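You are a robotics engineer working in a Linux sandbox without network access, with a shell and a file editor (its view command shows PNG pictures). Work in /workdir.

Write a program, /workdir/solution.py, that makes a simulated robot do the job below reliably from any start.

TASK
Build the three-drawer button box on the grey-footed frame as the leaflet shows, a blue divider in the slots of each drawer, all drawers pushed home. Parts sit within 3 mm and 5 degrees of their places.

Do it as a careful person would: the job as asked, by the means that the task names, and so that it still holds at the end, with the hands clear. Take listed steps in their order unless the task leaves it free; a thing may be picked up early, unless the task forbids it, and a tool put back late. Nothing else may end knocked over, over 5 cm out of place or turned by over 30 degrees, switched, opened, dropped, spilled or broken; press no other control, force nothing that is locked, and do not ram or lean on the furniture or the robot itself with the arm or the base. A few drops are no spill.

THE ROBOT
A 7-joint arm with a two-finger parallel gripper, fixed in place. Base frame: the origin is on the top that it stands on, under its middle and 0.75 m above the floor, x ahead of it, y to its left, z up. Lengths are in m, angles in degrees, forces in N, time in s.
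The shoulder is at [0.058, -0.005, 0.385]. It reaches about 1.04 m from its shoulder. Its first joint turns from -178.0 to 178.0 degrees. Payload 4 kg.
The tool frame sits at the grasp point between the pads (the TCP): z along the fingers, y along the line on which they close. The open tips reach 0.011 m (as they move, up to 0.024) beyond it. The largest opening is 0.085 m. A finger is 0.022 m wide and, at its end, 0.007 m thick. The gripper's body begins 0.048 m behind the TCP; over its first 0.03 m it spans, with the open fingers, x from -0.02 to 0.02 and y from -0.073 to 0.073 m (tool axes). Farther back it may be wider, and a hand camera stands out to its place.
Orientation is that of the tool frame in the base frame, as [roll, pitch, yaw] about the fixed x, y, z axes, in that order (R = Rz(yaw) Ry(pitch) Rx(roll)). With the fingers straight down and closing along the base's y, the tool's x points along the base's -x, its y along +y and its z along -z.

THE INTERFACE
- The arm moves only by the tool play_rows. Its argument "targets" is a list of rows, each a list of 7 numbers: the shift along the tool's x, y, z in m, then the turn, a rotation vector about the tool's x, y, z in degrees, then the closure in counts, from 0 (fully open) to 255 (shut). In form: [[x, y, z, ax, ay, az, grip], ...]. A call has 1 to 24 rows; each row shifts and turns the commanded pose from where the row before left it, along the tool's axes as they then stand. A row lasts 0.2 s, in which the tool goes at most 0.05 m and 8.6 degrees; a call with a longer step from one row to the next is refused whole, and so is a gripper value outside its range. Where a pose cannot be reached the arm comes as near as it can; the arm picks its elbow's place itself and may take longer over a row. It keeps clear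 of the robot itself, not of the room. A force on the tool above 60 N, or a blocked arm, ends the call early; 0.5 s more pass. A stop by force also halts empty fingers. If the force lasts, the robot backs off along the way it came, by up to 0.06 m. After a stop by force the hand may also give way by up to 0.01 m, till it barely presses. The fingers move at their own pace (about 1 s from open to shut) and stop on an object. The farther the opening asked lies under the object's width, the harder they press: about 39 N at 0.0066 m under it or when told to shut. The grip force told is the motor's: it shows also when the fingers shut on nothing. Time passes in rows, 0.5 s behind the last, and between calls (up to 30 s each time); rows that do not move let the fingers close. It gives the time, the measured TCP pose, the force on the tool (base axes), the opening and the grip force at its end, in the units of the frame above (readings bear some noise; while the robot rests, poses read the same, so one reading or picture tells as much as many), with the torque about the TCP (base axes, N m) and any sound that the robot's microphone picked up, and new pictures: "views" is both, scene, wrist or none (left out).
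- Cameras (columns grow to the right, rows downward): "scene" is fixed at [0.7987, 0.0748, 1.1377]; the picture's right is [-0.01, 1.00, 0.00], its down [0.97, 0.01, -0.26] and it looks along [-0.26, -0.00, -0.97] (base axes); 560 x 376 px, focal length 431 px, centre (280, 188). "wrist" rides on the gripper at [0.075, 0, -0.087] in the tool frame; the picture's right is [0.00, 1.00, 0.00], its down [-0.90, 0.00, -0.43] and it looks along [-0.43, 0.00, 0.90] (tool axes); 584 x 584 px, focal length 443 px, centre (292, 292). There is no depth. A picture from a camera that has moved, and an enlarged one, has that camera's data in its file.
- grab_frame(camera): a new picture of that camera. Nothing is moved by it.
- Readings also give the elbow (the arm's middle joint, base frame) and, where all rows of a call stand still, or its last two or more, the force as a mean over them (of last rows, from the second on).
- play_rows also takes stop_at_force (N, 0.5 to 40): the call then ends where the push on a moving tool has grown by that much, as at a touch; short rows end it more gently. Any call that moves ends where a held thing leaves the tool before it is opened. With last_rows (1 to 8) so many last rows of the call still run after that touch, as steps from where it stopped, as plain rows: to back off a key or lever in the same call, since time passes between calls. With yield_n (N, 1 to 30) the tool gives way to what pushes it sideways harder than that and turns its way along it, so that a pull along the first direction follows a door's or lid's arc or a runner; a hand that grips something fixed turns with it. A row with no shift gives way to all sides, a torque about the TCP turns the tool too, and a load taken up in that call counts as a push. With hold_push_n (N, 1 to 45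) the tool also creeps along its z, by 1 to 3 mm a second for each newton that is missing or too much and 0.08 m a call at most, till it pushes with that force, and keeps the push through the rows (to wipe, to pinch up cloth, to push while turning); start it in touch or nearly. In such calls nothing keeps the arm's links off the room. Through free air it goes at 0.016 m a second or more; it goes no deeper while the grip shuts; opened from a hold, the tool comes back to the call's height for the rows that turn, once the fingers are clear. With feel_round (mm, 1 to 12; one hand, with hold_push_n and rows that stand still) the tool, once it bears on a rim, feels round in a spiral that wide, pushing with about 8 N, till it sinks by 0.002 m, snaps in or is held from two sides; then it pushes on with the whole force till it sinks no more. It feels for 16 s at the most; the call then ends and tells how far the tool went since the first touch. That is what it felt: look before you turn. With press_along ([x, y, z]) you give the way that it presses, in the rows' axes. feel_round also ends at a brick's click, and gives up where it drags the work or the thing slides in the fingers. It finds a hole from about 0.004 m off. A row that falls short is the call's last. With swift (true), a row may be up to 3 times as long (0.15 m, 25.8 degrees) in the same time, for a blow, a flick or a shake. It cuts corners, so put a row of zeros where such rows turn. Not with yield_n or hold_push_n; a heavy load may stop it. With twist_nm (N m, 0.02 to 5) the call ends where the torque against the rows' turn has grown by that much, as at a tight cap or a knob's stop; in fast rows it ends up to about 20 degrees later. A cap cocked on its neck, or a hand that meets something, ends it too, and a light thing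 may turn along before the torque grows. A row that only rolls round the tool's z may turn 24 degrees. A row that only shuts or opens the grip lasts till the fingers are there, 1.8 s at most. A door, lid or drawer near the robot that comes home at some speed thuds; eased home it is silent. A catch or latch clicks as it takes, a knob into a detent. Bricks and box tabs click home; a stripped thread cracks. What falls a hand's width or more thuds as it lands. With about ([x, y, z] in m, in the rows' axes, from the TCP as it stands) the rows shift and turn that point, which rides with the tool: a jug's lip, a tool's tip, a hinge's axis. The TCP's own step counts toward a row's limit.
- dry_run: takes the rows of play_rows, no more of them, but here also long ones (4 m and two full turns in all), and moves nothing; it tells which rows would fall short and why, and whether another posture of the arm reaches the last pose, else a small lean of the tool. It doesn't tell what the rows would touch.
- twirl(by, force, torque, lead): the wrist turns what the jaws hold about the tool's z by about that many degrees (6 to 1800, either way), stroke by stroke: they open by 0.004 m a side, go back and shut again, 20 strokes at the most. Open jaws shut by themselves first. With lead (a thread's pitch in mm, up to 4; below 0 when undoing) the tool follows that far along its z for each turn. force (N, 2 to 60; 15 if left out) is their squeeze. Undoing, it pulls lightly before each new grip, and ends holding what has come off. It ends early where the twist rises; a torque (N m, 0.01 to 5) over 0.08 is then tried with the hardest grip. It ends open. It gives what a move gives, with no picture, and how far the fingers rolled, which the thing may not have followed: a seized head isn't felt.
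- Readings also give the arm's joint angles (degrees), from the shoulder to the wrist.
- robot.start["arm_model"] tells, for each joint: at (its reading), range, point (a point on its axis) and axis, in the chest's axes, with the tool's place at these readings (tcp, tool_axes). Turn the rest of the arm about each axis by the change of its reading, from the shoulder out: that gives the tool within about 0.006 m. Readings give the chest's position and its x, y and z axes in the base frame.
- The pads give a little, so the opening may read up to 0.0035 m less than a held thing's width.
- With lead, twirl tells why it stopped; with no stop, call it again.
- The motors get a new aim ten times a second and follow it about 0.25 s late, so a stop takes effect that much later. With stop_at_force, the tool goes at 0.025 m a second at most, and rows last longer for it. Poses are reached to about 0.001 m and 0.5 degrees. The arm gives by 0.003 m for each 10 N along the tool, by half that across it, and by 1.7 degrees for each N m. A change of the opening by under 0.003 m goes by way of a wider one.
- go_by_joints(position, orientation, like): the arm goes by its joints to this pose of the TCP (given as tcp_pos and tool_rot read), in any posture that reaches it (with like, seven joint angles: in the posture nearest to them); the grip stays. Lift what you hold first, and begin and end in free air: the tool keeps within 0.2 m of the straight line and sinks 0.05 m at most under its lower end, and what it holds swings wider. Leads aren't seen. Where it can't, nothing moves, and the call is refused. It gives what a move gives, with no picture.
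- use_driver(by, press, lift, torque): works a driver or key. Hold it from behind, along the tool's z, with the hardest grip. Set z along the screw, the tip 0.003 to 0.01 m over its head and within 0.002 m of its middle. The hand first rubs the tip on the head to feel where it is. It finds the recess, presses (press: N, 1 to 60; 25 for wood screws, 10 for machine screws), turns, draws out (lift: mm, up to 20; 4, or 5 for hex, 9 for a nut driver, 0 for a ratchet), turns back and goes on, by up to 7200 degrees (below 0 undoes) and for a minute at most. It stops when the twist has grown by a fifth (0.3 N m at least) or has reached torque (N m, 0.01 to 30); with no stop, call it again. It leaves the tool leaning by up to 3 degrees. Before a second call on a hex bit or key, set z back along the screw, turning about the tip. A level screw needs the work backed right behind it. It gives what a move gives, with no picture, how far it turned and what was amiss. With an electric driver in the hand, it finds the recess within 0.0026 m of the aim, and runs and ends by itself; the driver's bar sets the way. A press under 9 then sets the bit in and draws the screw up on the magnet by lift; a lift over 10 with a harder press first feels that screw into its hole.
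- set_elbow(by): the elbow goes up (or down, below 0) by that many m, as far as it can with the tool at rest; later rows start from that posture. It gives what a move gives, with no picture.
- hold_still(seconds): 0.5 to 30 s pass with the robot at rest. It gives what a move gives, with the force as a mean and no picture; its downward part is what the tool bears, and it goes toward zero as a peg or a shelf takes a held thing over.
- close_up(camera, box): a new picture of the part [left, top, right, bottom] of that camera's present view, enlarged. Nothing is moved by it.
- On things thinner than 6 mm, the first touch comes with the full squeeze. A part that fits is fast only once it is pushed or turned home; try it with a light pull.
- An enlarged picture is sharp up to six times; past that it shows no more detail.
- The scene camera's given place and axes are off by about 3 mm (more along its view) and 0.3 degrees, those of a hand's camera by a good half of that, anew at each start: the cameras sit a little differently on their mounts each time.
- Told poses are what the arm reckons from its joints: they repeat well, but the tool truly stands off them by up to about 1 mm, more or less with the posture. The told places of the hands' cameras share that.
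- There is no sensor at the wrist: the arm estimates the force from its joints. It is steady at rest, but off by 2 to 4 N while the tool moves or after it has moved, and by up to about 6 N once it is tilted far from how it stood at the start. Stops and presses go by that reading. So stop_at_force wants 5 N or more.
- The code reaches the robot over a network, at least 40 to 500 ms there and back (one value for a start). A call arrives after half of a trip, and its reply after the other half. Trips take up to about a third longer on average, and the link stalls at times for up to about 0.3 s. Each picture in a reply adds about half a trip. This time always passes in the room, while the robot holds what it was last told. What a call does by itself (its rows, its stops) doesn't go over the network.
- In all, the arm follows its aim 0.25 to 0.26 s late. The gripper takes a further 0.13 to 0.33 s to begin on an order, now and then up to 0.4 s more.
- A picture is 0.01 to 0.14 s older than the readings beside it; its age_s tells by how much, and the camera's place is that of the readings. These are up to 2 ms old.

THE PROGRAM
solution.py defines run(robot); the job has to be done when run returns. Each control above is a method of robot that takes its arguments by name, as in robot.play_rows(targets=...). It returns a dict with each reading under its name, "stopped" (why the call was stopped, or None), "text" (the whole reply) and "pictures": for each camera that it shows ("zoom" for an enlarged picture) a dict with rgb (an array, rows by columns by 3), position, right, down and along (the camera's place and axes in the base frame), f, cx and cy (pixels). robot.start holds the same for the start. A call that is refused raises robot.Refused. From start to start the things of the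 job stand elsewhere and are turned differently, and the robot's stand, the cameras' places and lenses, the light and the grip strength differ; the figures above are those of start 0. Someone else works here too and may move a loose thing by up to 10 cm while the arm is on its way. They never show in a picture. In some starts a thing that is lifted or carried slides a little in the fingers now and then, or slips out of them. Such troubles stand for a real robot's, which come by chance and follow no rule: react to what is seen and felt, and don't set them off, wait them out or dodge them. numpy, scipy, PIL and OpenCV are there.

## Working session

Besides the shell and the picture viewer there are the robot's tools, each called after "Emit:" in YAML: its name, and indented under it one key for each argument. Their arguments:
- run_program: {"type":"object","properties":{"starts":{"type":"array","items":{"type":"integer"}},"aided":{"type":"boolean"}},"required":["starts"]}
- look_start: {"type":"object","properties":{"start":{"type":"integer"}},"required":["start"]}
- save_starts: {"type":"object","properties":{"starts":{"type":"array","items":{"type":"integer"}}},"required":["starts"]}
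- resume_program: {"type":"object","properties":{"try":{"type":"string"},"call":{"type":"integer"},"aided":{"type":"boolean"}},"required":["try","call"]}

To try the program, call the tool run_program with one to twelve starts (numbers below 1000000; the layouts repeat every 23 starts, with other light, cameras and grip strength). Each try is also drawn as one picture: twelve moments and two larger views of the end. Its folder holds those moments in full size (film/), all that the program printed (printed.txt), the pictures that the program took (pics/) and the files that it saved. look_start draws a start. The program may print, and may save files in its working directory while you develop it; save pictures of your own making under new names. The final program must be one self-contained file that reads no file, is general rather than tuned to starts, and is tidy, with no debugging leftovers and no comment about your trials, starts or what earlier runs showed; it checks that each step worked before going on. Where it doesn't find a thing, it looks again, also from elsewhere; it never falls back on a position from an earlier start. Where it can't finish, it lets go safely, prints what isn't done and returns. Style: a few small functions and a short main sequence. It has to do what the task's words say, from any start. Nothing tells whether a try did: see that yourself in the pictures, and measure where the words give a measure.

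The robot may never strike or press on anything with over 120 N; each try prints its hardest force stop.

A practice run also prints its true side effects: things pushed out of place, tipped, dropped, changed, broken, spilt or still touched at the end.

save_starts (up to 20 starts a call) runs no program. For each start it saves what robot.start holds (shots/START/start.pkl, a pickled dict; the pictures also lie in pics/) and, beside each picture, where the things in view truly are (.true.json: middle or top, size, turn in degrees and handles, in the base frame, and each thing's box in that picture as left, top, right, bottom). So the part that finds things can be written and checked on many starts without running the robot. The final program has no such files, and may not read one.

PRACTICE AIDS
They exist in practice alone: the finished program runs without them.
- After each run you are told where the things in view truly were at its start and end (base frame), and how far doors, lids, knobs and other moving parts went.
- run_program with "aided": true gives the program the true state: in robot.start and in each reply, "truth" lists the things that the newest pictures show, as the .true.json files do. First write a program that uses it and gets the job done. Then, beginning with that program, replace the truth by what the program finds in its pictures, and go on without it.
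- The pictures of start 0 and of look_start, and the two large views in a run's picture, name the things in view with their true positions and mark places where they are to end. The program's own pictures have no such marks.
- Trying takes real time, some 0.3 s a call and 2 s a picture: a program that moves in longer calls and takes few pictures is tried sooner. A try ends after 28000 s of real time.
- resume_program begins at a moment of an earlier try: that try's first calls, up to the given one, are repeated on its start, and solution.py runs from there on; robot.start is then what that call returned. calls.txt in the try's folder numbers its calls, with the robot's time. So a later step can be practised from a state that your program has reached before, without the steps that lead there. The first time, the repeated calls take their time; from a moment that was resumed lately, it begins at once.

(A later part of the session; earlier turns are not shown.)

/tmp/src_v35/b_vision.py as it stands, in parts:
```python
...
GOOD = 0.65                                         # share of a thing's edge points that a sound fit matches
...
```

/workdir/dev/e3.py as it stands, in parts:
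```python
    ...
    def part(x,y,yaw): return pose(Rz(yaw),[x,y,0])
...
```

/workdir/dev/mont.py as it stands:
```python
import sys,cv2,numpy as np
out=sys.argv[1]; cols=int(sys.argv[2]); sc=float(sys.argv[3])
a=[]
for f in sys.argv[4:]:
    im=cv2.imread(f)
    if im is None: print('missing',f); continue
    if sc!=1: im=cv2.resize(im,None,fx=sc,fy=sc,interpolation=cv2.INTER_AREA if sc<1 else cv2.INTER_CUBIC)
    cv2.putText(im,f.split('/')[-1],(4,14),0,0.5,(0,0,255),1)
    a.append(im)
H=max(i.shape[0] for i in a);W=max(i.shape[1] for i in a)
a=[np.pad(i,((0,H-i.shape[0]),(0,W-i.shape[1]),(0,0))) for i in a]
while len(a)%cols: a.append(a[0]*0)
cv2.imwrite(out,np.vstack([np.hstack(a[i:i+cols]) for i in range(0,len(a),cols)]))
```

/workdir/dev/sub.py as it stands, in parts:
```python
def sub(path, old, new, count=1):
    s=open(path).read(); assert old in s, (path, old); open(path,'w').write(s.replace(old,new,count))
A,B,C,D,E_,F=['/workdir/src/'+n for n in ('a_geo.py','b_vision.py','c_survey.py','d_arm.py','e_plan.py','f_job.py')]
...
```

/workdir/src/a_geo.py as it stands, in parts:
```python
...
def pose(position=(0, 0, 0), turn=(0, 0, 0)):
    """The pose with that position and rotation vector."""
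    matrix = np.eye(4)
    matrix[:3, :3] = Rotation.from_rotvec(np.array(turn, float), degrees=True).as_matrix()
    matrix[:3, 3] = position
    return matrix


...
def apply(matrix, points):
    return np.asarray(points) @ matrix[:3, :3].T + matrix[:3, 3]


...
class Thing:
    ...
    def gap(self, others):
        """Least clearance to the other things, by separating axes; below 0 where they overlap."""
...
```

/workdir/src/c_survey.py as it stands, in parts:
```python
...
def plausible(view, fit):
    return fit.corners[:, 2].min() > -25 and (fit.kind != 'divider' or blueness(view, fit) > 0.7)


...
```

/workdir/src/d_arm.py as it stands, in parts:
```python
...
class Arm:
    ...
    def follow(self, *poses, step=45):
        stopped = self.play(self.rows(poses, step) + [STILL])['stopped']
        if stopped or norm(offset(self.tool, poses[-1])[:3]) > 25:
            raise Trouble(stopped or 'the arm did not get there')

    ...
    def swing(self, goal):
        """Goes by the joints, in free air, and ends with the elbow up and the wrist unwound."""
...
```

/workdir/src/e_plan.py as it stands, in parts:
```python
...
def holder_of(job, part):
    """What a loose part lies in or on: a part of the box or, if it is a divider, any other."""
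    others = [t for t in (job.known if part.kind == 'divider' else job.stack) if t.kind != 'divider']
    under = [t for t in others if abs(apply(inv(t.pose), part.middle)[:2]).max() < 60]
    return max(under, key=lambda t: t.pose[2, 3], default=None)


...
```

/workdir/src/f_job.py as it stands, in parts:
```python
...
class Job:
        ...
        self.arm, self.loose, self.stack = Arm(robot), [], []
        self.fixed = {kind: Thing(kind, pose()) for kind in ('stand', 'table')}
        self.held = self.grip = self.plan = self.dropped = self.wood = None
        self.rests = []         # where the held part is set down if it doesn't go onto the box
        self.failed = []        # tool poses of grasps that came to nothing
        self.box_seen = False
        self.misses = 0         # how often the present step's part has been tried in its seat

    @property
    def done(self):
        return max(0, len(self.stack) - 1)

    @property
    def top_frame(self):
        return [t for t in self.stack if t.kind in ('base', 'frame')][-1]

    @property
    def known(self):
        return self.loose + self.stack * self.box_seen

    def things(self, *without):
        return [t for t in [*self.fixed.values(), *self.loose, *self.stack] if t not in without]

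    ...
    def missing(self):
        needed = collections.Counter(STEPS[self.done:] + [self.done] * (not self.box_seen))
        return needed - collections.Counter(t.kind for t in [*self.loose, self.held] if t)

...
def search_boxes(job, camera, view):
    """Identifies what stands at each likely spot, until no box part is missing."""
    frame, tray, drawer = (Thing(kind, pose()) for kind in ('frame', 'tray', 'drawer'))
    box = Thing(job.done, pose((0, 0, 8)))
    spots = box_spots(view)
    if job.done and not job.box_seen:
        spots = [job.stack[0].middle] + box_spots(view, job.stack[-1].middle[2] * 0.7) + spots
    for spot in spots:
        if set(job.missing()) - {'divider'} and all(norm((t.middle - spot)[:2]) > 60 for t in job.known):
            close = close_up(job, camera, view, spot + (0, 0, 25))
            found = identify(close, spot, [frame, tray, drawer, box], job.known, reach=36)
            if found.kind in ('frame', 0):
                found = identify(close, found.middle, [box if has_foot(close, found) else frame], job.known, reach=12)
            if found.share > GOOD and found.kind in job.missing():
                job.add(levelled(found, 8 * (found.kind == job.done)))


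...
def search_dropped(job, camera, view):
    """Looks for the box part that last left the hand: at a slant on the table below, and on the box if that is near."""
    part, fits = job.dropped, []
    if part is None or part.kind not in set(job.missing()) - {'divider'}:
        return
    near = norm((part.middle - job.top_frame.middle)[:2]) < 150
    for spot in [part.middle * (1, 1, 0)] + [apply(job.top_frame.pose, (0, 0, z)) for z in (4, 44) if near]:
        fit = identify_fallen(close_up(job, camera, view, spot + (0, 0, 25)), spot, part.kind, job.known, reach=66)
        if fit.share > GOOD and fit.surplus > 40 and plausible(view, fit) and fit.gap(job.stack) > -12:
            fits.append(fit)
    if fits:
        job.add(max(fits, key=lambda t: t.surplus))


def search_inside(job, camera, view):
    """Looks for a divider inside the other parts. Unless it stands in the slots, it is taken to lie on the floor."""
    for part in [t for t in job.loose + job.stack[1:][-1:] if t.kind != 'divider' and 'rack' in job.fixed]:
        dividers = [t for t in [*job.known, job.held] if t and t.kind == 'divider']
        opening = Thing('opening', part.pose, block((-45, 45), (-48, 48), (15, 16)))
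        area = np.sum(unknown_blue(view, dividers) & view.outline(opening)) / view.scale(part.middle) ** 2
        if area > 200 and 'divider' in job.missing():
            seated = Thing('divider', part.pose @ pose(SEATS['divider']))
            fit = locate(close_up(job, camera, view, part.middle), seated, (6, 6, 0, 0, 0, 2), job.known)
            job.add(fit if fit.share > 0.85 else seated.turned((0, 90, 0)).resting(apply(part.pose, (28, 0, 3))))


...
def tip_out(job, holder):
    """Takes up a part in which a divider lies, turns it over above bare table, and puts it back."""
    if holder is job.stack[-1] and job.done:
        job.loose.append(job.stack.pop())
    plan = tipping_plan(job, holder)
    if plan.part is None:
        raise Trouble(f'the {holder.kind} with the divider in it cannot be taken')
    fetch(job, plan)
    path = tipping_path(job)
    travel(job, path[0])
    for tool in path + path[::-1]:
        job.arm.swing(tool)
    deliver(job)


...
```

View /workdir/runs/037_start3/film.png

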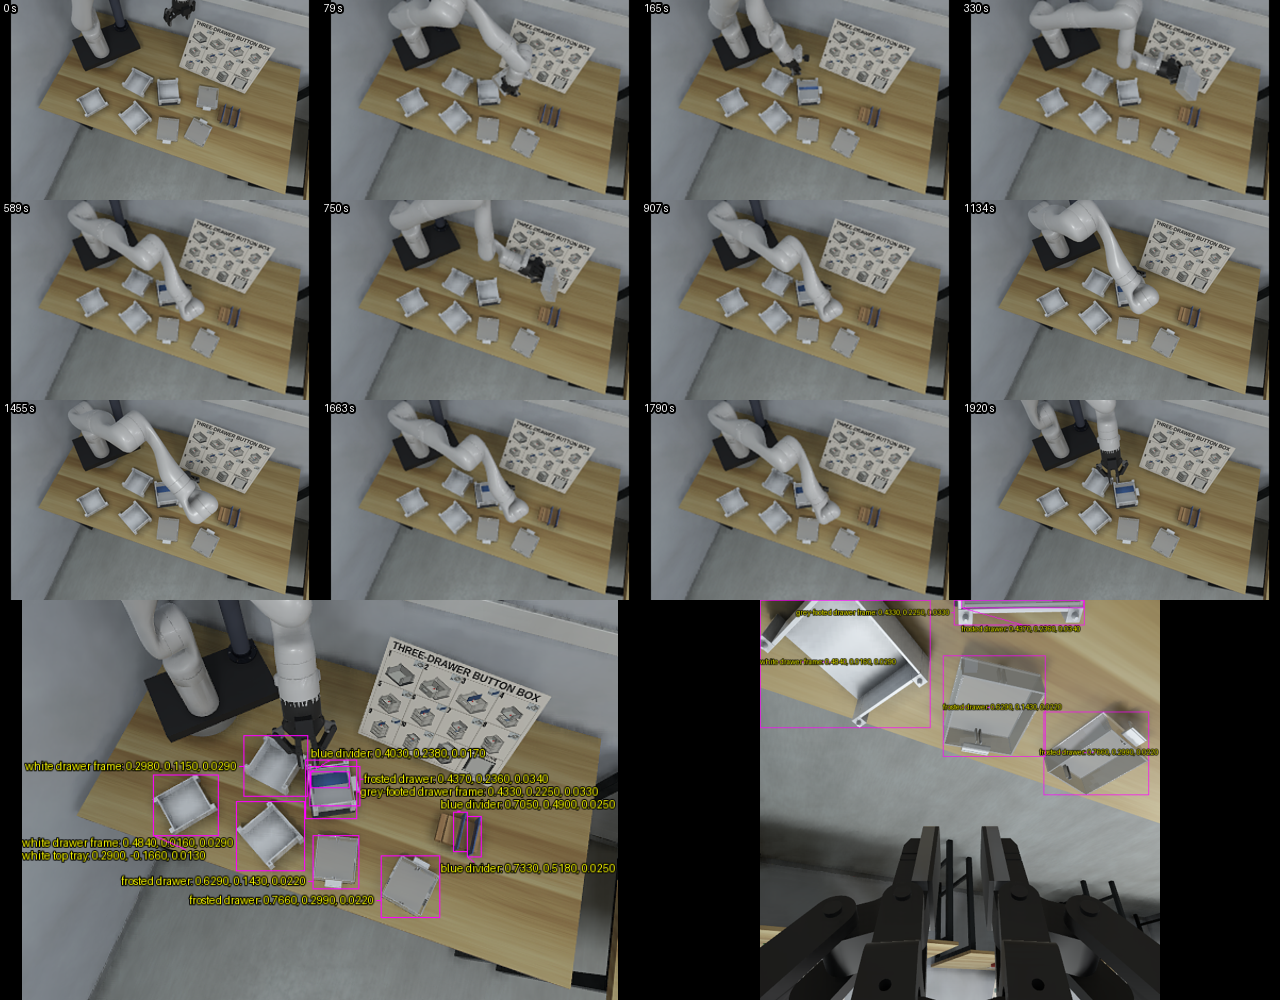

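```bash
cd /workdir; ls runs/037_start3/film; python3 - <<'E'
import cv2,glob
fs=sorted(glob.glob('runs/037_start3/film/*'))
for f in fs: print(f, cv2.imread(f).shape)
E
```

```text
00_0s.png
01_79s.png
02_165s.png
03_330s.png
04_589s.png
05_750s.png
06_907s.png
07_1134s.png
08_1455s.png
09_1663s.png
10_1790s.png
11_1920s.png
runs/037_start3/film/00_0s.png (400, 640, 3)
runs/037_start3/film/01_79s.png (400, 640, 3)
runs/037_start3/film/02_165s.png (400, 640, 3)
runs/037_start3/film/03_330s.png (400, 640, 3)
runs/037_start3/film/04_589s.png (400, 640, 3)
runs/037_start3/film/05_750s.png (400, 640, 3)
runs/037_start3/film/06_907s.png (400, 640, 3)
runs/037_start3/film/07_1134s.png (400, 640, 3)
runs/037_start3/film/08_1455s.png (400, 640, 3)
runs/037_start3/film/09_1663s.png (400, 640, 3)
runs/037_start3/film/10_1790s.png (400, 640, 3)
runs/037_start3/film/11_1920s.png (400, 640, 3)
```

```bash
cd /workdir; python3 dev/mont.py /tmp/m133.png 3 0.6 runs/037_start3/v006.jpg runs/037_start3/v007.jpg runs/037_start3/v008.jpg runs/037_start3/v010.jpg runs/037_start3/v011.jpg runs/037_start3/v017.jpg
```

```text
(no output)
```

```bash
cd /workdir; python3 - <<'E'
import cv2,numpy as np
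a=[cv2.resize(cv2.imread('runs/037_start3/film/'+f)[40:260,280:520],None,fx=2.6,fy=2.6,interpolation=cv2.INTER_CUBIC) for f in ('03_330s.png','05_750s.png')]
cv2.imwrite('/tmp/m134.png',np.hstack(a))
E
```

```text
(no output)
```

View /tmp/m133.png

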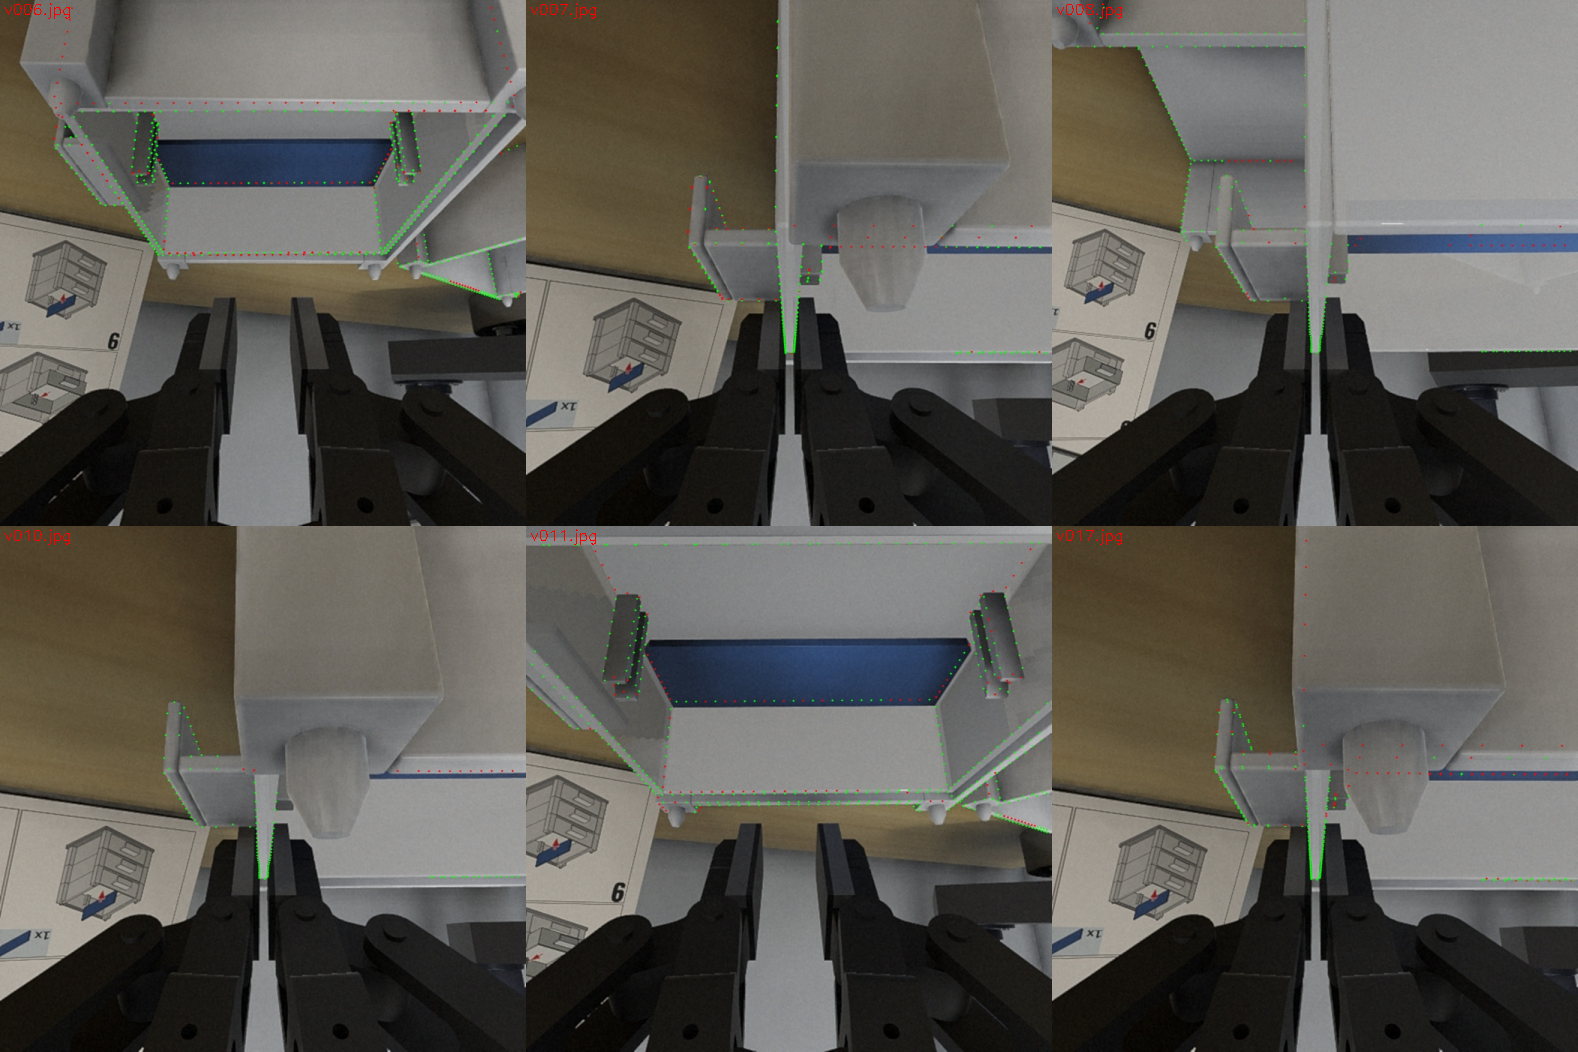

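View /tmp/m134.png

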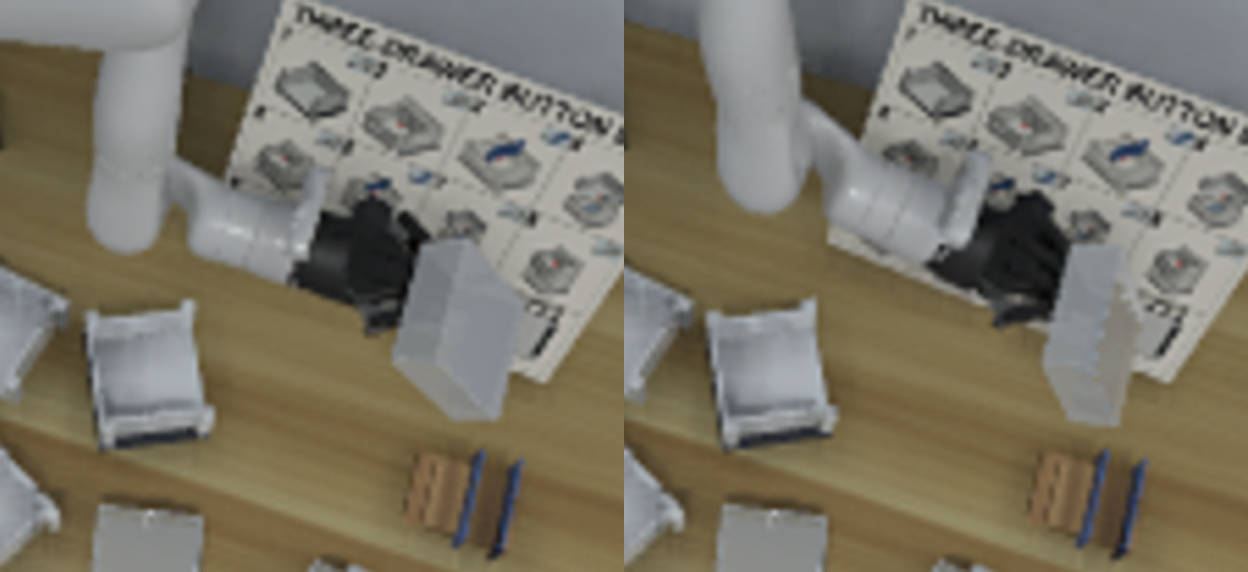

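```bash
cd /workdir; cat > solution.py <<'E'
import cv2, numpy as np
def run(robot):
    n=[0]
    def snap(tag):
        r=robot.play_rows(targets=[[0,0,0,0,0,0,255]],views='both')
        print(tag,r['clock'],r['tcp_pos'],r['tool_rot'],r['joint angles'],r['gripper_width'],r['text'][-200:])
        cv2.imwrite(f'x{n[0]}_{tag}.png',r['pictures']['wrist']['rgb'][...,::-1]); n[0]+=1
    snap('first')
    robot.play_rows(targets=[[0,0,0,0,7.5,0,255]]*2+[[0,0,0,0,0,0,255]])
    snap('tipped')
    robot.hold_still(seconds=3)
    snap('waited')
    for k in range(2):
        r=robot.play_rows(targets=[[0,0,0,0,-8,0,255],[0,0,0,0,8,0,255]]*4); print(r['text'][:400])
        snap('rocked')
    for k in range(2):
        r=robot.play_rows(targets=[[0,0,0,0,0,20,255],[0,0,0,0,0,-20,255],[0,0,0,0,0,-20,255],[0,0,0,0,0,20,255]]*2); print(r['text'][:400])
        snap('rolled')
E
```

```text
(no output)
```

Emit:
resume_program:
  try: "037_start3"
  call: 143

```text
start 3: the program ran to its end; ended at 357 s after 13 calls; force stops 0; side effects: chest box is still touched; picture: runs/038_start3/film.png
truly, at the start (base frame, m): grey-footed drawer frame middle [0.428, 0.248, 0.033], turned 158.0 degrees; white drawer frame middle [0.298, 0.115, 0.029], turned 35.0 degrees; white drawer frame middle [0.484, 0.016, 0.029], turned 16.0 degrees; white top tray middle [0.29, -0.166, 0.013], turned 97.0 degrees; frosted drawer middle [0.565, 0.429, 0.022], turned 55.0 degrees; blue divider middle [0.677, 0.462, 0.025], turned 45.0 degrees; frosted drawer middle [0.702, 0.293, 0.022], turned -145.0 degrees; blue divider middle [0.705, 0.49, 0.025], turned 45.0 degrees; frosted drawer middle [0.629, 0.143, 0.022], turned 58.0 degrees; blue divider middle [0.733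, 0.518, 0.025], turned 45.0 degrees; leaflet middle [0.404, 0.594, 0.133], turned 39.0 degrees
truly, at the end (base frame, m): grey-footed drawer frame middle [0.429, 0.246, 0.033], turned 161.0 degrees; white drawer frame middle [0.298, 0.115, 0.029], turned 35.0 degrees; white drawer frame middle [0.484, 0.016, 0.029], turned 16.0 degrees; white top tray middle [0.29, -0.166, 0.013], turned 97.0 degrees; frosted drawer middle [0.583, 0.452, 0.279], turned 45.0 degrees; blue divider middle [0.581, 0.422, 0.002], turned -37.0 degrees; frosted drawer middle [0.766, 0.299, 0.022], turned -146.0 degrees; blue divider middle [0.705, 0.49, 0.025], turned 45.0 degrees; frosted drawer middle [0.629, 0.143, 0.022], turned 58.0 degrees; blue divider middle [0.733, 0.518, 0.025], turned 45.0 degrees; leaflet middle [0.404, 0.594, 0.133], turned 39.0 degrees
0.3848]
chest axes: [[1.0, 0.0, 0.0], [0.0, 1.0
rocked 343.0 [0.5532, 0.4902, 0.2417] [0.4, -75.1, -135.4] [43.9, 77.5, -0.8, 105.2, 1.2, -107.5, 1.0] 0.0032 0.3601, 0.281, 0.4758]
joints allow a turn about the tool's z of: [260.0, -260.0]
chest position: [0.0, -0.0001, 0.3848]
chest axes: [[1.0, 0.0, 0.0], [0.0, 1.0, 0.0], [0.0, 0.0, 1.0]]
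stops so far: 1
clock: 345.9
tcp_pos: [0.5528, 0.4901, 0.2416]
tool_rot: [0.9, -75.1, -135.9]
force: [-1.5, -0.4, -5.3]
ft_torque: [0.77, -0.21, 0.85]
gripper_width: 0.0032
grasp_force: 16.4
joint angles: [44.3, 77.5, -0.3, 105.2, 0.8, -107.6, 0.6]
elbow: [0.3579, 0.283, 0.4761]
joints allow a turn about the tool's z of: [260.0, -260.0]
chest position: [0.0, -0.0001, 0.3848]
chest axes: [[1.0, 0.0, 0.0], [0.0, 1.
rocked 347.0 [0.5527, 0.4899, 0.2415] [0.0, -74.9, -135.0] [44.2, 77.6, -0.4, 105.1, 0.8, -107.8, 0.5] 0.0032 .3581, 0.2829, 0.4751]
joints allow a turn about the tool's z of: [260.0, -260.0]
chest position: [0.0, -0.0001, 0.3848]
chest axes: [[1.0, 0.0, 0.0], [0.0, 1.0, 0.0], [0.0, 0.0, 1.0]]
stops so far: 1
clock: 350.5
tcp_pos: [0.5535, 0.4898, 0.2418]
tool_rot: [0.6, -74.9, -135.6]
force: [-0.8, 2.1, -4.6]
ft_torque: [0.65, -0.25, 0.6]
gripper_width: 0.0032
grasp_force: 16.4
joint angles: [20.2, 85.7, -32.6, 104.2, 26.9, -99.6, 34.1]
elbow: [0.4561, 0.1389, 0.419]
joints allow a turn about the tool's z of: [260.0, -260.0]
chest position: [0.0, -0.0001, 0.3848]
chest axes: [[1.0, 0.0, 0.0], [0.0, 1.
rolled 351.6 [0.5532, 0.4902, 0.2416] [0.2, -74.9, -135.2] [20.3, 85.8, -32.6, 104.1, 26.8, -99.6, 34.1] 0.0032 0.4561, 0.1389, 0.419]
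joints allow a turn about the tool's z of: [260.0, -260.0]
chest position: [0.0, -0.0001, 0.3848]
chest axes: [[1.0, 0.0, 0.0], [0.0, 1.0, 0.0], [0.0, 0.0, 1.0]]
stops so far: 1
clock: 354.9
tcp_pos: [0.5529, 0.49, 0.242]
tool_rot: [-0.2, -75.1, -134.7]
force: [-0.1, 1.1, -3.4]
ft_torque: [0.55, -0.07, 0.76]
gripper_width: 0.0032
grasp_force: 15.6
joint angles: [11.4, 93.5, -46.1, 104.0, 36.3, -91.3, 47.6]
elbow: [0.473, 0.0761, 0.364]
joints allow a turn about the tool's z of: [260.0, -260.0]
chest position: [0.0, -0.0001, 0.3848]
chest axes: [[1.0, 0.0, 0.0], [0.0, 1.0,
rolled 355.9 [0.5531, 0.4898, 0.2421] [-0.3, -75.1, -134.7] [11.4, 93.4, -46.1, 104.0, 36.3, -91.3, 47.5] 0.0032 [0.473, 0.0761, 0.364]
joints allow a turn about the tool's z of: [260.0, -260.0]
chest position: [0.0, -0.0001, 0.3848]
chest axes: [[1.0, 0.0, 0.0], [0.0, 1.0, 0.0], [0.0, 0.0, 1.0]]
stops so far: 1
```

```bash
cd /workdir; python3 dev/mont.py /tmp/m135.png 4 0.65 runs/038_start3/x*.png; grep -n -i "thud\|sound\|heard" runs/038_start3/printed.txt
```

```text
(no output)
```

View /tmp/m135.png

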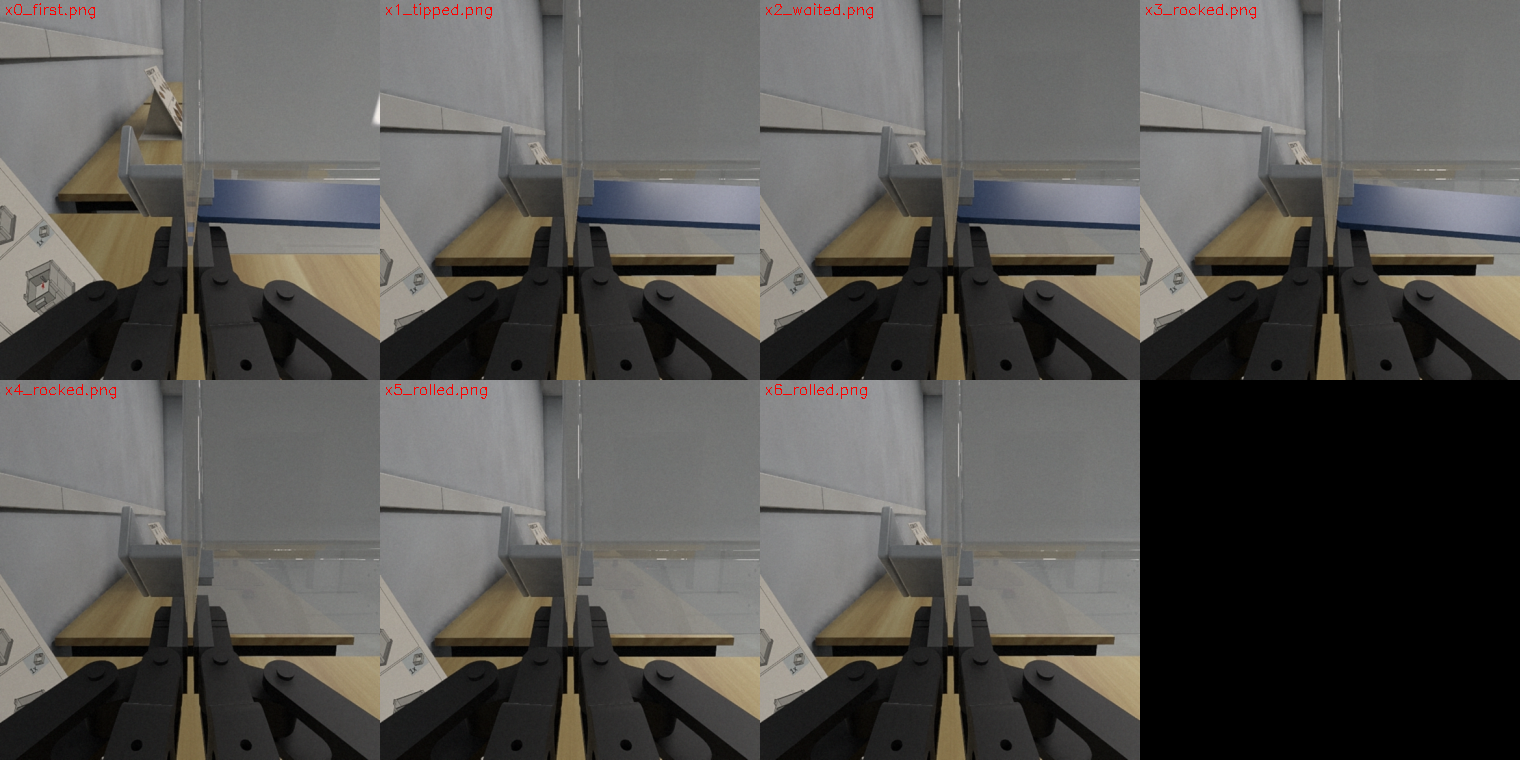

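```bash
cd /workdir; tail -75 runs/037_start3/printed.txt | cut -c1-220
```

```text
[1824.4 c741]    v165 fallen drawer share 0.69 surplus 69 blue 0.12 mid [476.8 196.  117.5] low 80.0 up [-0.29, 0.02, 0.96]
[1824.4 c742]    v166 free drawer share 0.69 surplus 65 mid [459.9 222.2  99.4] up [-0.02, -0.06, 1.0]
[1824.4 c742]    v166 fallen drawer share 0.78 surplus 33 blue 0.14 mid [434.9 239.1  22. ] low 0.4 up [0.0, -0.0, 1.0]
[1824.4 c743]    v167 search_inside divider share 0.23 n 118 d [-4.   3.8 -1.3] [-0.81, 0.02, 2.93] [471.9 211.4  99.9] yaw -14.85 tilt -16.39,1.05
No drawer can be taken as things lie
[1824.4 c743] tip_out drawer [476.8 196.  117.5]
[1824.4 c743] fetch drawer [473.9 206.8  97.1] yaw -17.91 tilt -16.42,0.99 at [ 24.1 -56.5  50.7] down [ 0.5 -0.1 -0.9] roll 0 w 3 dip 0 cost 13.6 joints [ 18.2  58.9  -1.   52.2 -25.1 105.8 -35.8]
[1866.0 c749]    v168 sight drawer share 0.27 n 361 d [ 4.9 -1.9  2.2] [2.63, -0.1, -8.53] [478.3 203.3  97.7] yaw -26.82 tilt -16.47,1.05
[1866.0 c749]    v168 free drawer share 0.23 surplus -84 mid [496.7 187.7 101.3] up [0.08, 0.19, 0.98]
[1866.0 c749]    v168 fallen drawer share 0.23 surplus -84 blue 0.00 mid [496.7 187.7 101.3] low 63.2 up [0.08, 0.19, 0.98]
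Step 1: the drawer is not where it was
[1866.0 c749] recover put_back False w 18.0
[1868.1 c750] attempt 0 drawer
[1868.1 c750] survey {'drawer': 1, 'divider': 1}
[1873.0 c754]    v170 identify frame share 0.10 surplus -89 blue 0.00 n 334 [971.8 316.   -0.1] yaw 45.23 tilt 0.01,-0.01
[1873.0 c754]    v170 identify 0 share 0.07 surplus -129 blue 0.00 n 432 [962.6 322.4   7.7] yaw -44.80 tilt 0.00,-0.05
[1873.0 c755]    v171 identify frame share 0.13 surplus -76 blue 0.00 n 311 [640.6 -13.4   0. ] yaw 45.18 tilt -0.05,-0.00
[1873.0 c755]    v171 identify 0 share 0.11 surplus -90 blue 0.00 n 353 [640.5  -2.    7.9] yaw -44.81 tilt 0.02,-0.02
[1873.0 c756]    v172 identify frame share 0.13 surplus -83 blue 0.00 n 334 [792.  134.5  -0.2] yaw 45.23 tilt -0.01,-0.05
[1873.0 c756]    v172 identify 0 share 0.09 surplus -116 blue 0.00 n 421 [793.3 146.2   7.8] yaw 45.24 tilt -0.01,-0.01
[1873.0 c757]    v173 free drawer share 0.70 surplus 31 mid [412.9 195.5  72.6] up [0.36, 0.79, 0.5]
[1873.0 c757]    v173 fallen drawer share 0.70 surplus 31 blue 0.00 mid [412.9 195.5  72.6] low -10.8 up [0.36, 0.79, 0.5]
[1873.0 c758]    v174 free drawer share 0.94 surplus 31 mid [427.2 221.2  90.9] up [0.04, 0.61, 0.79]
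[1873.0 c758]    v174 fallen drawer share 0.94 surplus 31 blue 0.00 mid [427.2 221.2  90.9] low 30.5 up [0.04, 0.61, 0.79]
[1873.0 c759]    v175 free drawer share 0.65 surplus 24 mid [422.9 206.7  63.8] up [0.44, 0.3, 0.84]
[1873.0 c759]    v175 fallen drawer share 0.65 surplus 24 blue 0.00 mid [422.9 206.7  63.8] low 1.1 up [0.44, 0.3, 0.84]
[1890.1 c761]    v177 identify frame share 0.42 surplus -7 blue 0.00 n 437 [554.1 681.8  -0.1] yaw -59.26 tilt -0.06,0.40
[1890.1 c761]    v177 identify 0 share 0.35 surplus -54 blue 0.00 n 520 [555.7 677.9   8.6] yaw -59.37 tilt -0.03,0.38
[1890.1 c762]    v178 identify drawer share 0.54 surplus 47 blue 0.01 n 471 [302.  475.1  -0.9] yaw 40.18 tilt -0.74,-0.07
[1890.1 c763]    v179 identify tray share 0.17 surplus -6 blue 0.00 n 24 [186.5 241.5   0. ] yaw 117.41 tilt 0.00,0.01
[1890.1 c764]    v180 identify frame share 0.47 surplus -44 blue 0.00 n 377 [ 23.4 -99.9   0.3] yaw -83.28 tilt -0.00,-0.01
[1890.1 c764]    v180 identify frame share 0.47 surplus -44 blue 0.00 n 432 [  21.4 -106.    -0.2] yaw 94.73 tilt -0.14,0.09
[1890.1 c765]    v181 identify 0 share 0.58 surplus -31 blue 0.00 n 511 [54.7 -4.7  8.2] yaw -90.22 tilt 0.10,-0.26
[1890.1 c765]    v181 identify 0 share 0.56 surplus -34 blue 0.00 n 511 [54.9 -4.6  8.5] yaw -90.22 tilt 0.10,-0.28
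[1890.1 c766]    v182 identify frame share 0.59 surplus -12 blue 0.03 n 335 [-114.3  190.1    0.1] yaw -75.16 tilt 0.02,-0.16
[1890.1 c766]    v182 identify 0 share 0.63 surplus -21 blue 0.03 n 472 [-107.8  185.3    7.1] yaw -77.62 tilt -0.01,-0.11
[1890.1 c767]    v183 free drawer share 0.67 surplus 91 mid [450.8 226.4  74.6] up [0.03, -0.06, 1.0]
[1890.1 c767]    v183 fallen drawer share 0.88 surplus 110 blue 0.24 mid [436.7 238.5  28.1] low 6.3 up [0.0, -0.0, 1.0]
[1890.1 c768]    v184 free drawer share 0.81 surplus 148 mid [446.1 230.8  60.9] up [-0.02, -0.0, 1.0]
[1890.1 c768]    v184 fallen drawer share 0.91 surplus 117 blue 0.24 mid [436.7 238.4  28.3] low 6.5 up [0.0, -0.0, 1.0]
[1890.1 c769]    v185 free drawer share 0.79 surplus 149 mid [458.3 221.8  94.9] up [-0.02, -0.01, 1.0]
[1890.1 c769]    v185 fallen drawer share 0.88 surplus 109 blue 0.24 mid [436.6 238.5  28.2] low 6.4 up [0.0, -0.0, 1.0]
[1890.1 c770]    v186 search_inside divider share 0.65 n 126 d [1.5 0.5 0.3] [-0.03, 0.01, -0.11] [432.3 229.9  10.1] yaw 161.90 tilt 0.20,-0.10
No drawer can be taken as things lie
[1890.1 c770] tip_out base [434.2 226.4  34.5]
[1890.1 c770] END real 1682 done 0
Traceback (most recent call last):
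  File "solution.py", line 1649, in run
    build(job)
    ~~~~~^^^^^
  File "solution.py", line 1508, in build
    trouble = attempt(job, STEPS[job.done])
  File "solution.py", line 1622, in attempt
    return _attempt0(job, kind)
  File "solution.py", line 1483, in attempt
    return make_way(job, kind)
  File "solution.py", line 1465, in make_way
    tip_out(job, holder_of(job, part))
    ~~~~~~~^^^^^^^^^^^^^^^^^^^^^^^^^^^
  File "solution.py", line 1591, in g
    _S['job'] = job; _p(name, show(job, *a, **k)); return f(job, *a, **k)
                                                          ~^^^^^^^^^^^^^^
  File "solution.py", line 1447, in tip_out
    plan = tipping_plan(job, holder)
  File "solution.py", line 977, in tipping_plan
    targets = targets_for(job, part.kind) if holder_of(job, part) else [Target(None, part.pose)]
              ~~~~~~~~~~~^^^^^^^^^^^^^^^^
  File "solution.py", line 855, in targets_for
    return [Target(host, pose(SEATS[kind], (0, 0, turn)), pull) for turn in turns for pull in pulls]
                              ~~~~~^^^^^^
KeyError: 'base'
```

```bash
cd /workdir; sed -n 385,455p runs/037_start3/printed.txt | cut -c1-200
```

```text
[1680.4 c667]    v136 fallen drawer share 0.79 surplus 97 blue 0.13 mid [437.1 239.2  33.4] low 11.1 up [0.01, -0.0, 1.0]
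[1680.4 c667]    v136 refresh base share 0.88 n 192 d [ 1.6  0.8 -0.4] [0.07, -0.02, -0.5] [435.7 230.1   9. ] yaw 162.31 tilt -0.41,-0.06
[1680.4 c667]    in_place error drawer 2.9 [ 1.4  0.8 -1.2] [-0.2 -0.7 -0.2]
Step 1: the drawer is not in its place
[1680.4 c667] recover put_back False w 18.0
[1682.6 c668] attempt 0 drawer
[1682.6 c668] survey {'divider': 1}
[1687.5 c672]    v138 identify divider share 0.35 surplus -61 blue 0.00 n 220 [236.1 446.    6. ] yaw -130.55 tilt -0.01,0.00
[1687.5 c672]    v138 free divider share 0.66 surplus -27 mid [175.7 487.9 -32.6] up [-0.09, -0.5, 0.86]
[1687.5 c672]    v138 fallen divider share 0.66 surplus -27 blue 0.00 mid [175.7 487.9 -32.6] low -76.2 up [-0.09, -0.5, 0.86]
[1691.1 c674]    v140 identify divider share 0.45 surplus -38 blue 0.00 n 149 [737.4 520.2   6. ] yaw -136.82 tilt 0.00,-0.00
[1691.1 c674]    v140 free divider share 0.65 surplus -25 mid [728.4 516.1   5.3] up [-0.84, 0.03, 0.54]
[1691.1 c674]    v140 fallen divider share 0.69 surplus -30 blue 0.00 mid [728.4 510.2  19.5] low 18.0 up [-1.0, -0.0, 0.0]
[1691.1 c674] park (0, 25)
[1700.2 c677]    v141 find_leaflet leaflet share 1.00 n 232 d [ 7.9  3.  -1.2] [0.72, 0.77, -1.53] [465.6 520.4  -2.6] yaw 38.29 tilt 0.08,-28.02
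[1700.2 c678]    v142 search_inside divider share 0.60 n 126 d [ 0.2 -0.8 -0.5] [-0.0, 0.0, -0.42] [434.6 231.5  14.3] yaw 161.70 tilt 0.31,-0.31
No drawer can be taken as things lie
[1700.2 c678] tip_out drawer [437.3 239.1  33.3]
[1700.2 c678] fetch drawer [434.5 230.7  11.8] yaw 162.13 tilt 0.31,-0.31 at [ 24.1 -56.5  50.7] down [-0.7  0.2 -0.7] roll 0 w 3 dip 0 cost 13.6 joints [  1.6 -10.8   0.9 113.2  -0.5  52.8   1.4]
[1709.2 c681]    v143 sight drawer share 0.88 n 284 d [-0.3  0.1 -0.1] [-0.04, 0.28, -0.06] [434.7 230.5  11.7] yaw 162.07 tilt 0.03,-0.35
[1709.2 c681]    fetch error drawer 0.5 [-0.3  0.1 -0.1] [-0.   0.3 -0.1]
[1714.2 c683]    ease 30 left [-0.7  0.1 -0.2] [ 0.2 -0.   0.1] F [0.9, -3.2, -0.3]
[1717.0 c685]    v144 fetch drawer share 0.85 n 89 d [0. 0. 0.] [0.03, -0.0, -0.1] [434.7 230.6  11.9] yaw 162.17 tilt 0.03,-0.37
[1717.0 c685]    v144 fetch drawer share 0.77 n 155 d [ 1.3 -0.  -0.5] [-0.23, -0.01, 0.16] [435.9 230.   11.6] yaw 162.21 tilt 0.03,-0.10
[1741.9 c696] REFUSED go_by_joints it found no way there; nothing moved
[1762.8 c705] insert drawer pull 30 misses 1 w 2.7 joints [45.  64.9  1.4 29.3 -1.3 85.7  0.7]
[1769.1 c708]    v145 in_hand drawer share 0.92 n 115 d [0.  0.1 0. ] [0.41, 0.0, -0.23]  
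[1769.1 c708]    v145 sight base share 0.96 n 84 d [0.2 2.  0.5] [-0.08, -0.1, -0.23] [435.  228.3   9.5] yaw 162.08 tilt -0.31,-0.14
[1774.5 c711]    v146 in_hand drawer share 0.90 n 115 d [-0.4  0.   0.6] [0.05, -0.04, -0.07] SLID 
[1790.0 c716]    ease 61 left [ 0.4  0.3 -1.7] [-0.1  0.2 -0.1] F [1.2, 3.1, 1.8]
[1791.1 c717]    v147 in_hand drawer share 0.87 n 105 d [ 0.  -0.1  0. ] [-0.5, 0.0, -0.01]  
[1791.1 c717]    insert error drawer 1.9 [0.3 1.2 0.7] [ 0.3 -0.2  0.2]
[1791.1 c717] let_go [434.6 228.1  14.2] yaw 162.25 tilt -0.12,0.20 joints [ 20.7  72.4  -0.6  63.9 -25.9  82.2 -26.6] ideal [ 21.5  72.8   0.   62.8   0.   82.  -39.5]
[1797.8 c721]    v148 sight drawer share 0.62 n 274 d [ 0.2  0.5 -1. ] [0.2, -0.34, -0.63] [434.3 227.7  13.3] yaw 161.62 tilt 0.21,0.40
[1797.8 c721]    v148 free drawer share 0.59 surplus 26 mid [436.6 236.7  33.3] up [0.01, 0.0, 1.0]
[1797.8 c721]    v148 fallen drawer share 0.59 surplus 26 blue 0.15 mid [436.6 236.7  33.3] low 11.0 up [0.01, 0.0, 1.0]
Step 1: the drawer is not where it was
[1797.8 c721] recover put_back False w 18.0
[1799.8 c722] attempt 0 drawer
[1799.8 c722] survey {'drawer': 1, 'divider': 1}
[1804.6 c726]    v150 identify tray share 0.44 surplus 7 blue 0.03 n 401 [276.6 491.7   0.5] yaw -49.02 tilt -0.29,-0.46
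[1804.6 c727]    v151 identify frame share 0.64 surplus 3 blue 0.00 n 332 [-71.4 149.    0.5] yaw 0.50 tilt -0.04,-0.17
[1804.6 c727]    v151 identify frame share 0.66 surplus 15 blue 0.00 n 332 [-86.6 148.8   0. ] yaw 0.17 tilt -0.12,-0.41
[1804.6 c728]    v152 identify frame share 0.29 surplus -62 blue 0.00 n 335 [ 52.6 411.4  -1.4] yaw -134.52 tilt 0.07,-0.30
[1804.6 c728]    v152 identify frame share 0.31 surplus -61 blue 0.00 n 344 [ 61.1 416.9   0.6] yaw -135.20 tilt -0.22,0.17
[1804.6 c729]    v153 free drawer share 0.93 surplus 36 mid [439.5 236.4  37.4] up [-0.05, -0.02, 1.0]
[1804.6 c729]    v153 fallen drawer share 0.93 surplus 36 blue 0.00 mid [439.5 236.4  37.4] low 11.6 up [-0.05, -0.02, 1.0]
[1804.6 c730]    v154 free drawer share 0.87 surplus 40 mid [433.4 219.8  37.5] up [-0.07, 0.02, 1.0]
[1804.6 c730]    v154 fallen drawer share 0.87 surplus 40 blue 0.00 mid [433.4 219.8  37.5] low 11.1 up [-0.07, 0.02, 1.0]
[1804.6 c731]    v155 free drawer share 0.82 surplus 31 mid [438.6 217.5  43.2] up [-0.13, 0.1, 0.99]
[1804.6 c731]    v155 fallen drawer share 0.82 surplus 31 blue 0.00 mid [438.6 217.5  43.2] low 7.8 up [-0.13, 0.1, 0.99]
[1804.6 c732]    v156 identify divider share 0.29 surplus -68 blue 0.00 n 220 [230.8 441.7   5.9] yaw -125.00 tilt 0.01,0.00
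[1804.6 c732]    v156 free divider share 0.69 surplus -32 mid [160.8 474.1 -69.4] up [-0.14, -0.4, 0.91]
[1804.6 c732]    v156 fallen divider share 0.69 surplus -32 blue 0.00 mid [160.8 474.1 -69.4] low -108.5 up [-0.14, -0.4, 0.91]
[1824.4 c734]    v158 identify frame share 0.00 surplus -inf blue 0.00 n 0 [580.6 360.    0. ] yaw 180.00 tilt 0.00,0.00
[1824.4 c734]    v158 identify 0 share 0.00 surplus -inf blue 0.00 n 0 [580.6 360.    8. ] yaw 0.00 tilt 0.00,0.00
[1824.4 c735]    v159 identify frame share 0.25 surplus -79 blue 0.00 n 422 [258.2 320.2   0.1] yaw -15.79 tilt 0.01,0.03
[1824.4 c735]    v159 identify 0 share 0.23 surplus -103 blue 0.00 n 513 [266.8 332.2   7.8] yaw -105.91 tilt -0.10,-0.01
[1824.4 c736]    v160 identify frame share 0.42 surplus -11 blue 0.00 n 386 [554.7 680.4  -0.1] yaw 120.60 tilt 0.05,-0.70
[1824.4 c736]    v160 identify 0 share 0.36 surplus -47 blue 0.00 n 512 [551.8 684.6   7.7] yaw -59.29 tilt 0.06,0.35
[1824.4 c737]    v161 identify frame share 0.45 surplus -37 blue 0.00 n 390 [ 49.3 -73.7  -0.4] yaw -89.84 tilt 0.24,0.11
[1824.4 c737]    v161 identify 0 share 0.36 surplus -95 blue 0.00 n 495 [ 55.5 -73.4   8.4] yaw -174.21 tilt 0.00,0.03
[1824.4 c738]    v162 identify frame share 0.63 surplus 1 blue 0.00 n 367 [49.9  7.7  0.4] yaw -90.11 tilt 0.24,-0.13
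[1824.4 c738]    v162 identify 0 share 0.59 surplus -22 blue 0.00 n 513 [55.3  8.4  8.5] yaw -90.09 tilt 0.17,-0.07
[1824.4 c739]    v163 identify drawer share 0.47 surplus 19 blue 0.01 n 469 [260.6 519.4  -1.4] yaw -49.89 tilt 0.25,-0.82
[1824.4 c740]    v164 free drawer share 0.65 surplus 63 mid [462.5 211.1  98.2] up [-0.2, -0.29, 0.94]
[1824.4 c740]    v164 fallen drawer share 0.65 surplus 63 blue 0.12 mid [462.5 211.1  98.2] low 47.9 up [-0.2, -0.29, 0.94]
[1824.4 c741]    v165 free drawer share 0.69 surplus 69 mid [476.8 196.  117.5] up [-0.29, 0.02, 0.96]
[1824.4 c741]    v165 fallen drawer share 0.69 surplus 69 blue 0.12 mid [476.8 196.  117.5] low 80.0 up [-0.29, 0.02, 0.96]
[1824.4 c742]    v166 free drawer share 0.69 surplus 65 mid [459.9 222.2  99.4] up [-0.02, -0.06, 1.0]
[1824.4 c742]    v166 fallen drawer share 0.78 surplus 33 blue 0.14 mid [434.9 239.1  22. ] low 0.4 up [0.0, -0.0, 1.0]
```

```bash
cd /workdir; cp -r src /tmp/src_v37; cat dev/sub.py; python3 - <<'E'
exec(open('/workdir/dev/sub.py').read())
sub(F, '''    def things(self, *without):''', '''    @property
    def open_parts(self):
        """Those that a divider can fall into."""
        return [t for t in self.loose if t.kind != 'divider'] + [t for t in self.stack[-1:] if t.kind == 'drawer']

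    def things(self, *without):''')
sub(F, '''    for part in [t for t in job.loose + job.stack[1:][-1:] if t.kind != 'divider' and 'rack' in job.fixed]:''',
 '''    for part in job.open_parts * ('rack' in job.fixed):''')
sub(E_, '''    """What a loose part lies in or on: a part of the box or, if it is a divider, any other."""
    others = [t for t in (job.known if part.kind == 'divider' else job.stack) if t.kind != 'divider']
    under = [t for t in others if abs(apply(inv(t.pose), part.middle)[:2]).max() < 60]
''', '''    """What a loose part lies in or on: the box or, if it is a divider, any open part."""
    others = job.open_parts if part.kind == 'divider' else job.stack
    under = [t for t in others if abs(apply(inv(t.pose), part.middle)[:2]).max() < 60]
''')
sub(F, '''    """Takes up a part in which a divider lies, turns it over above bare table, and puts it back."""
    if holder is job.stack[-1] and job.done:
''', '''    """Takes up a part in which a divider lies, turns it over above bare table, rocks it, and puts it back."""
    if holder in job.stack:
''')
sub(F, '''    for tool in path + path[::-1]:
        job.arm.swing(tool)
''', '''    for tool in path:
        job.arm.swing(tool)
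    job.arm.follow(*18 * [path[-1] @ pose(turn=(0, -7.5, 0)), path[-1]])
    for tool in path[::-1]:
        job.arm.swing(tool)
''')
sub(F, '''        if fit.share > GOOD and fit.surplus > 40 and plausible(view, fit) and fit.gap(job.stack) > -12:''',
'''        if fit.share > GOOD and fit.surplus > 40 and -19 < fit.gap(job.things()) < 16:      # it rests on something''')
sub(F, '''            if found.share > GOOD and found.kind in job.missing():''', '''            if found.share > GOOD and found.kind in job.missing() and found.gap([job.fixed['stand']]) > -30:''')
E
grep -n "plausible" src/*.py
```

```text
def sub(path, old, new, count=1):
    s=open(path).read(); assert old in s, (path, old); open(path,'w').write(s.replace(old,new,count))
A,B,C,D,E_,F=['/workdir/src/'+n for n in ('a_geo.py','b_vision.py','c_survey.py','d_arm.py','e_plan.py','f_job.py')]
G='/workdir/dev/debug.py'
src/c_survey.py:91:def plausible(view, fit):
src/c_survey.py:127:    return settled(view, max(fits, key=lambda t: (plausible(view, t), t.surplus)), others)
src/f_job.py:108:                if plausible(blue, fallen) and fallen.surplus > found.surplus + 10 and abs(fallen.pose[2, 2]) < 0.9:
src/f_job.py:232:    if fit.share < GOOD or not (fit.upright or plausible(view, fit)):
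```

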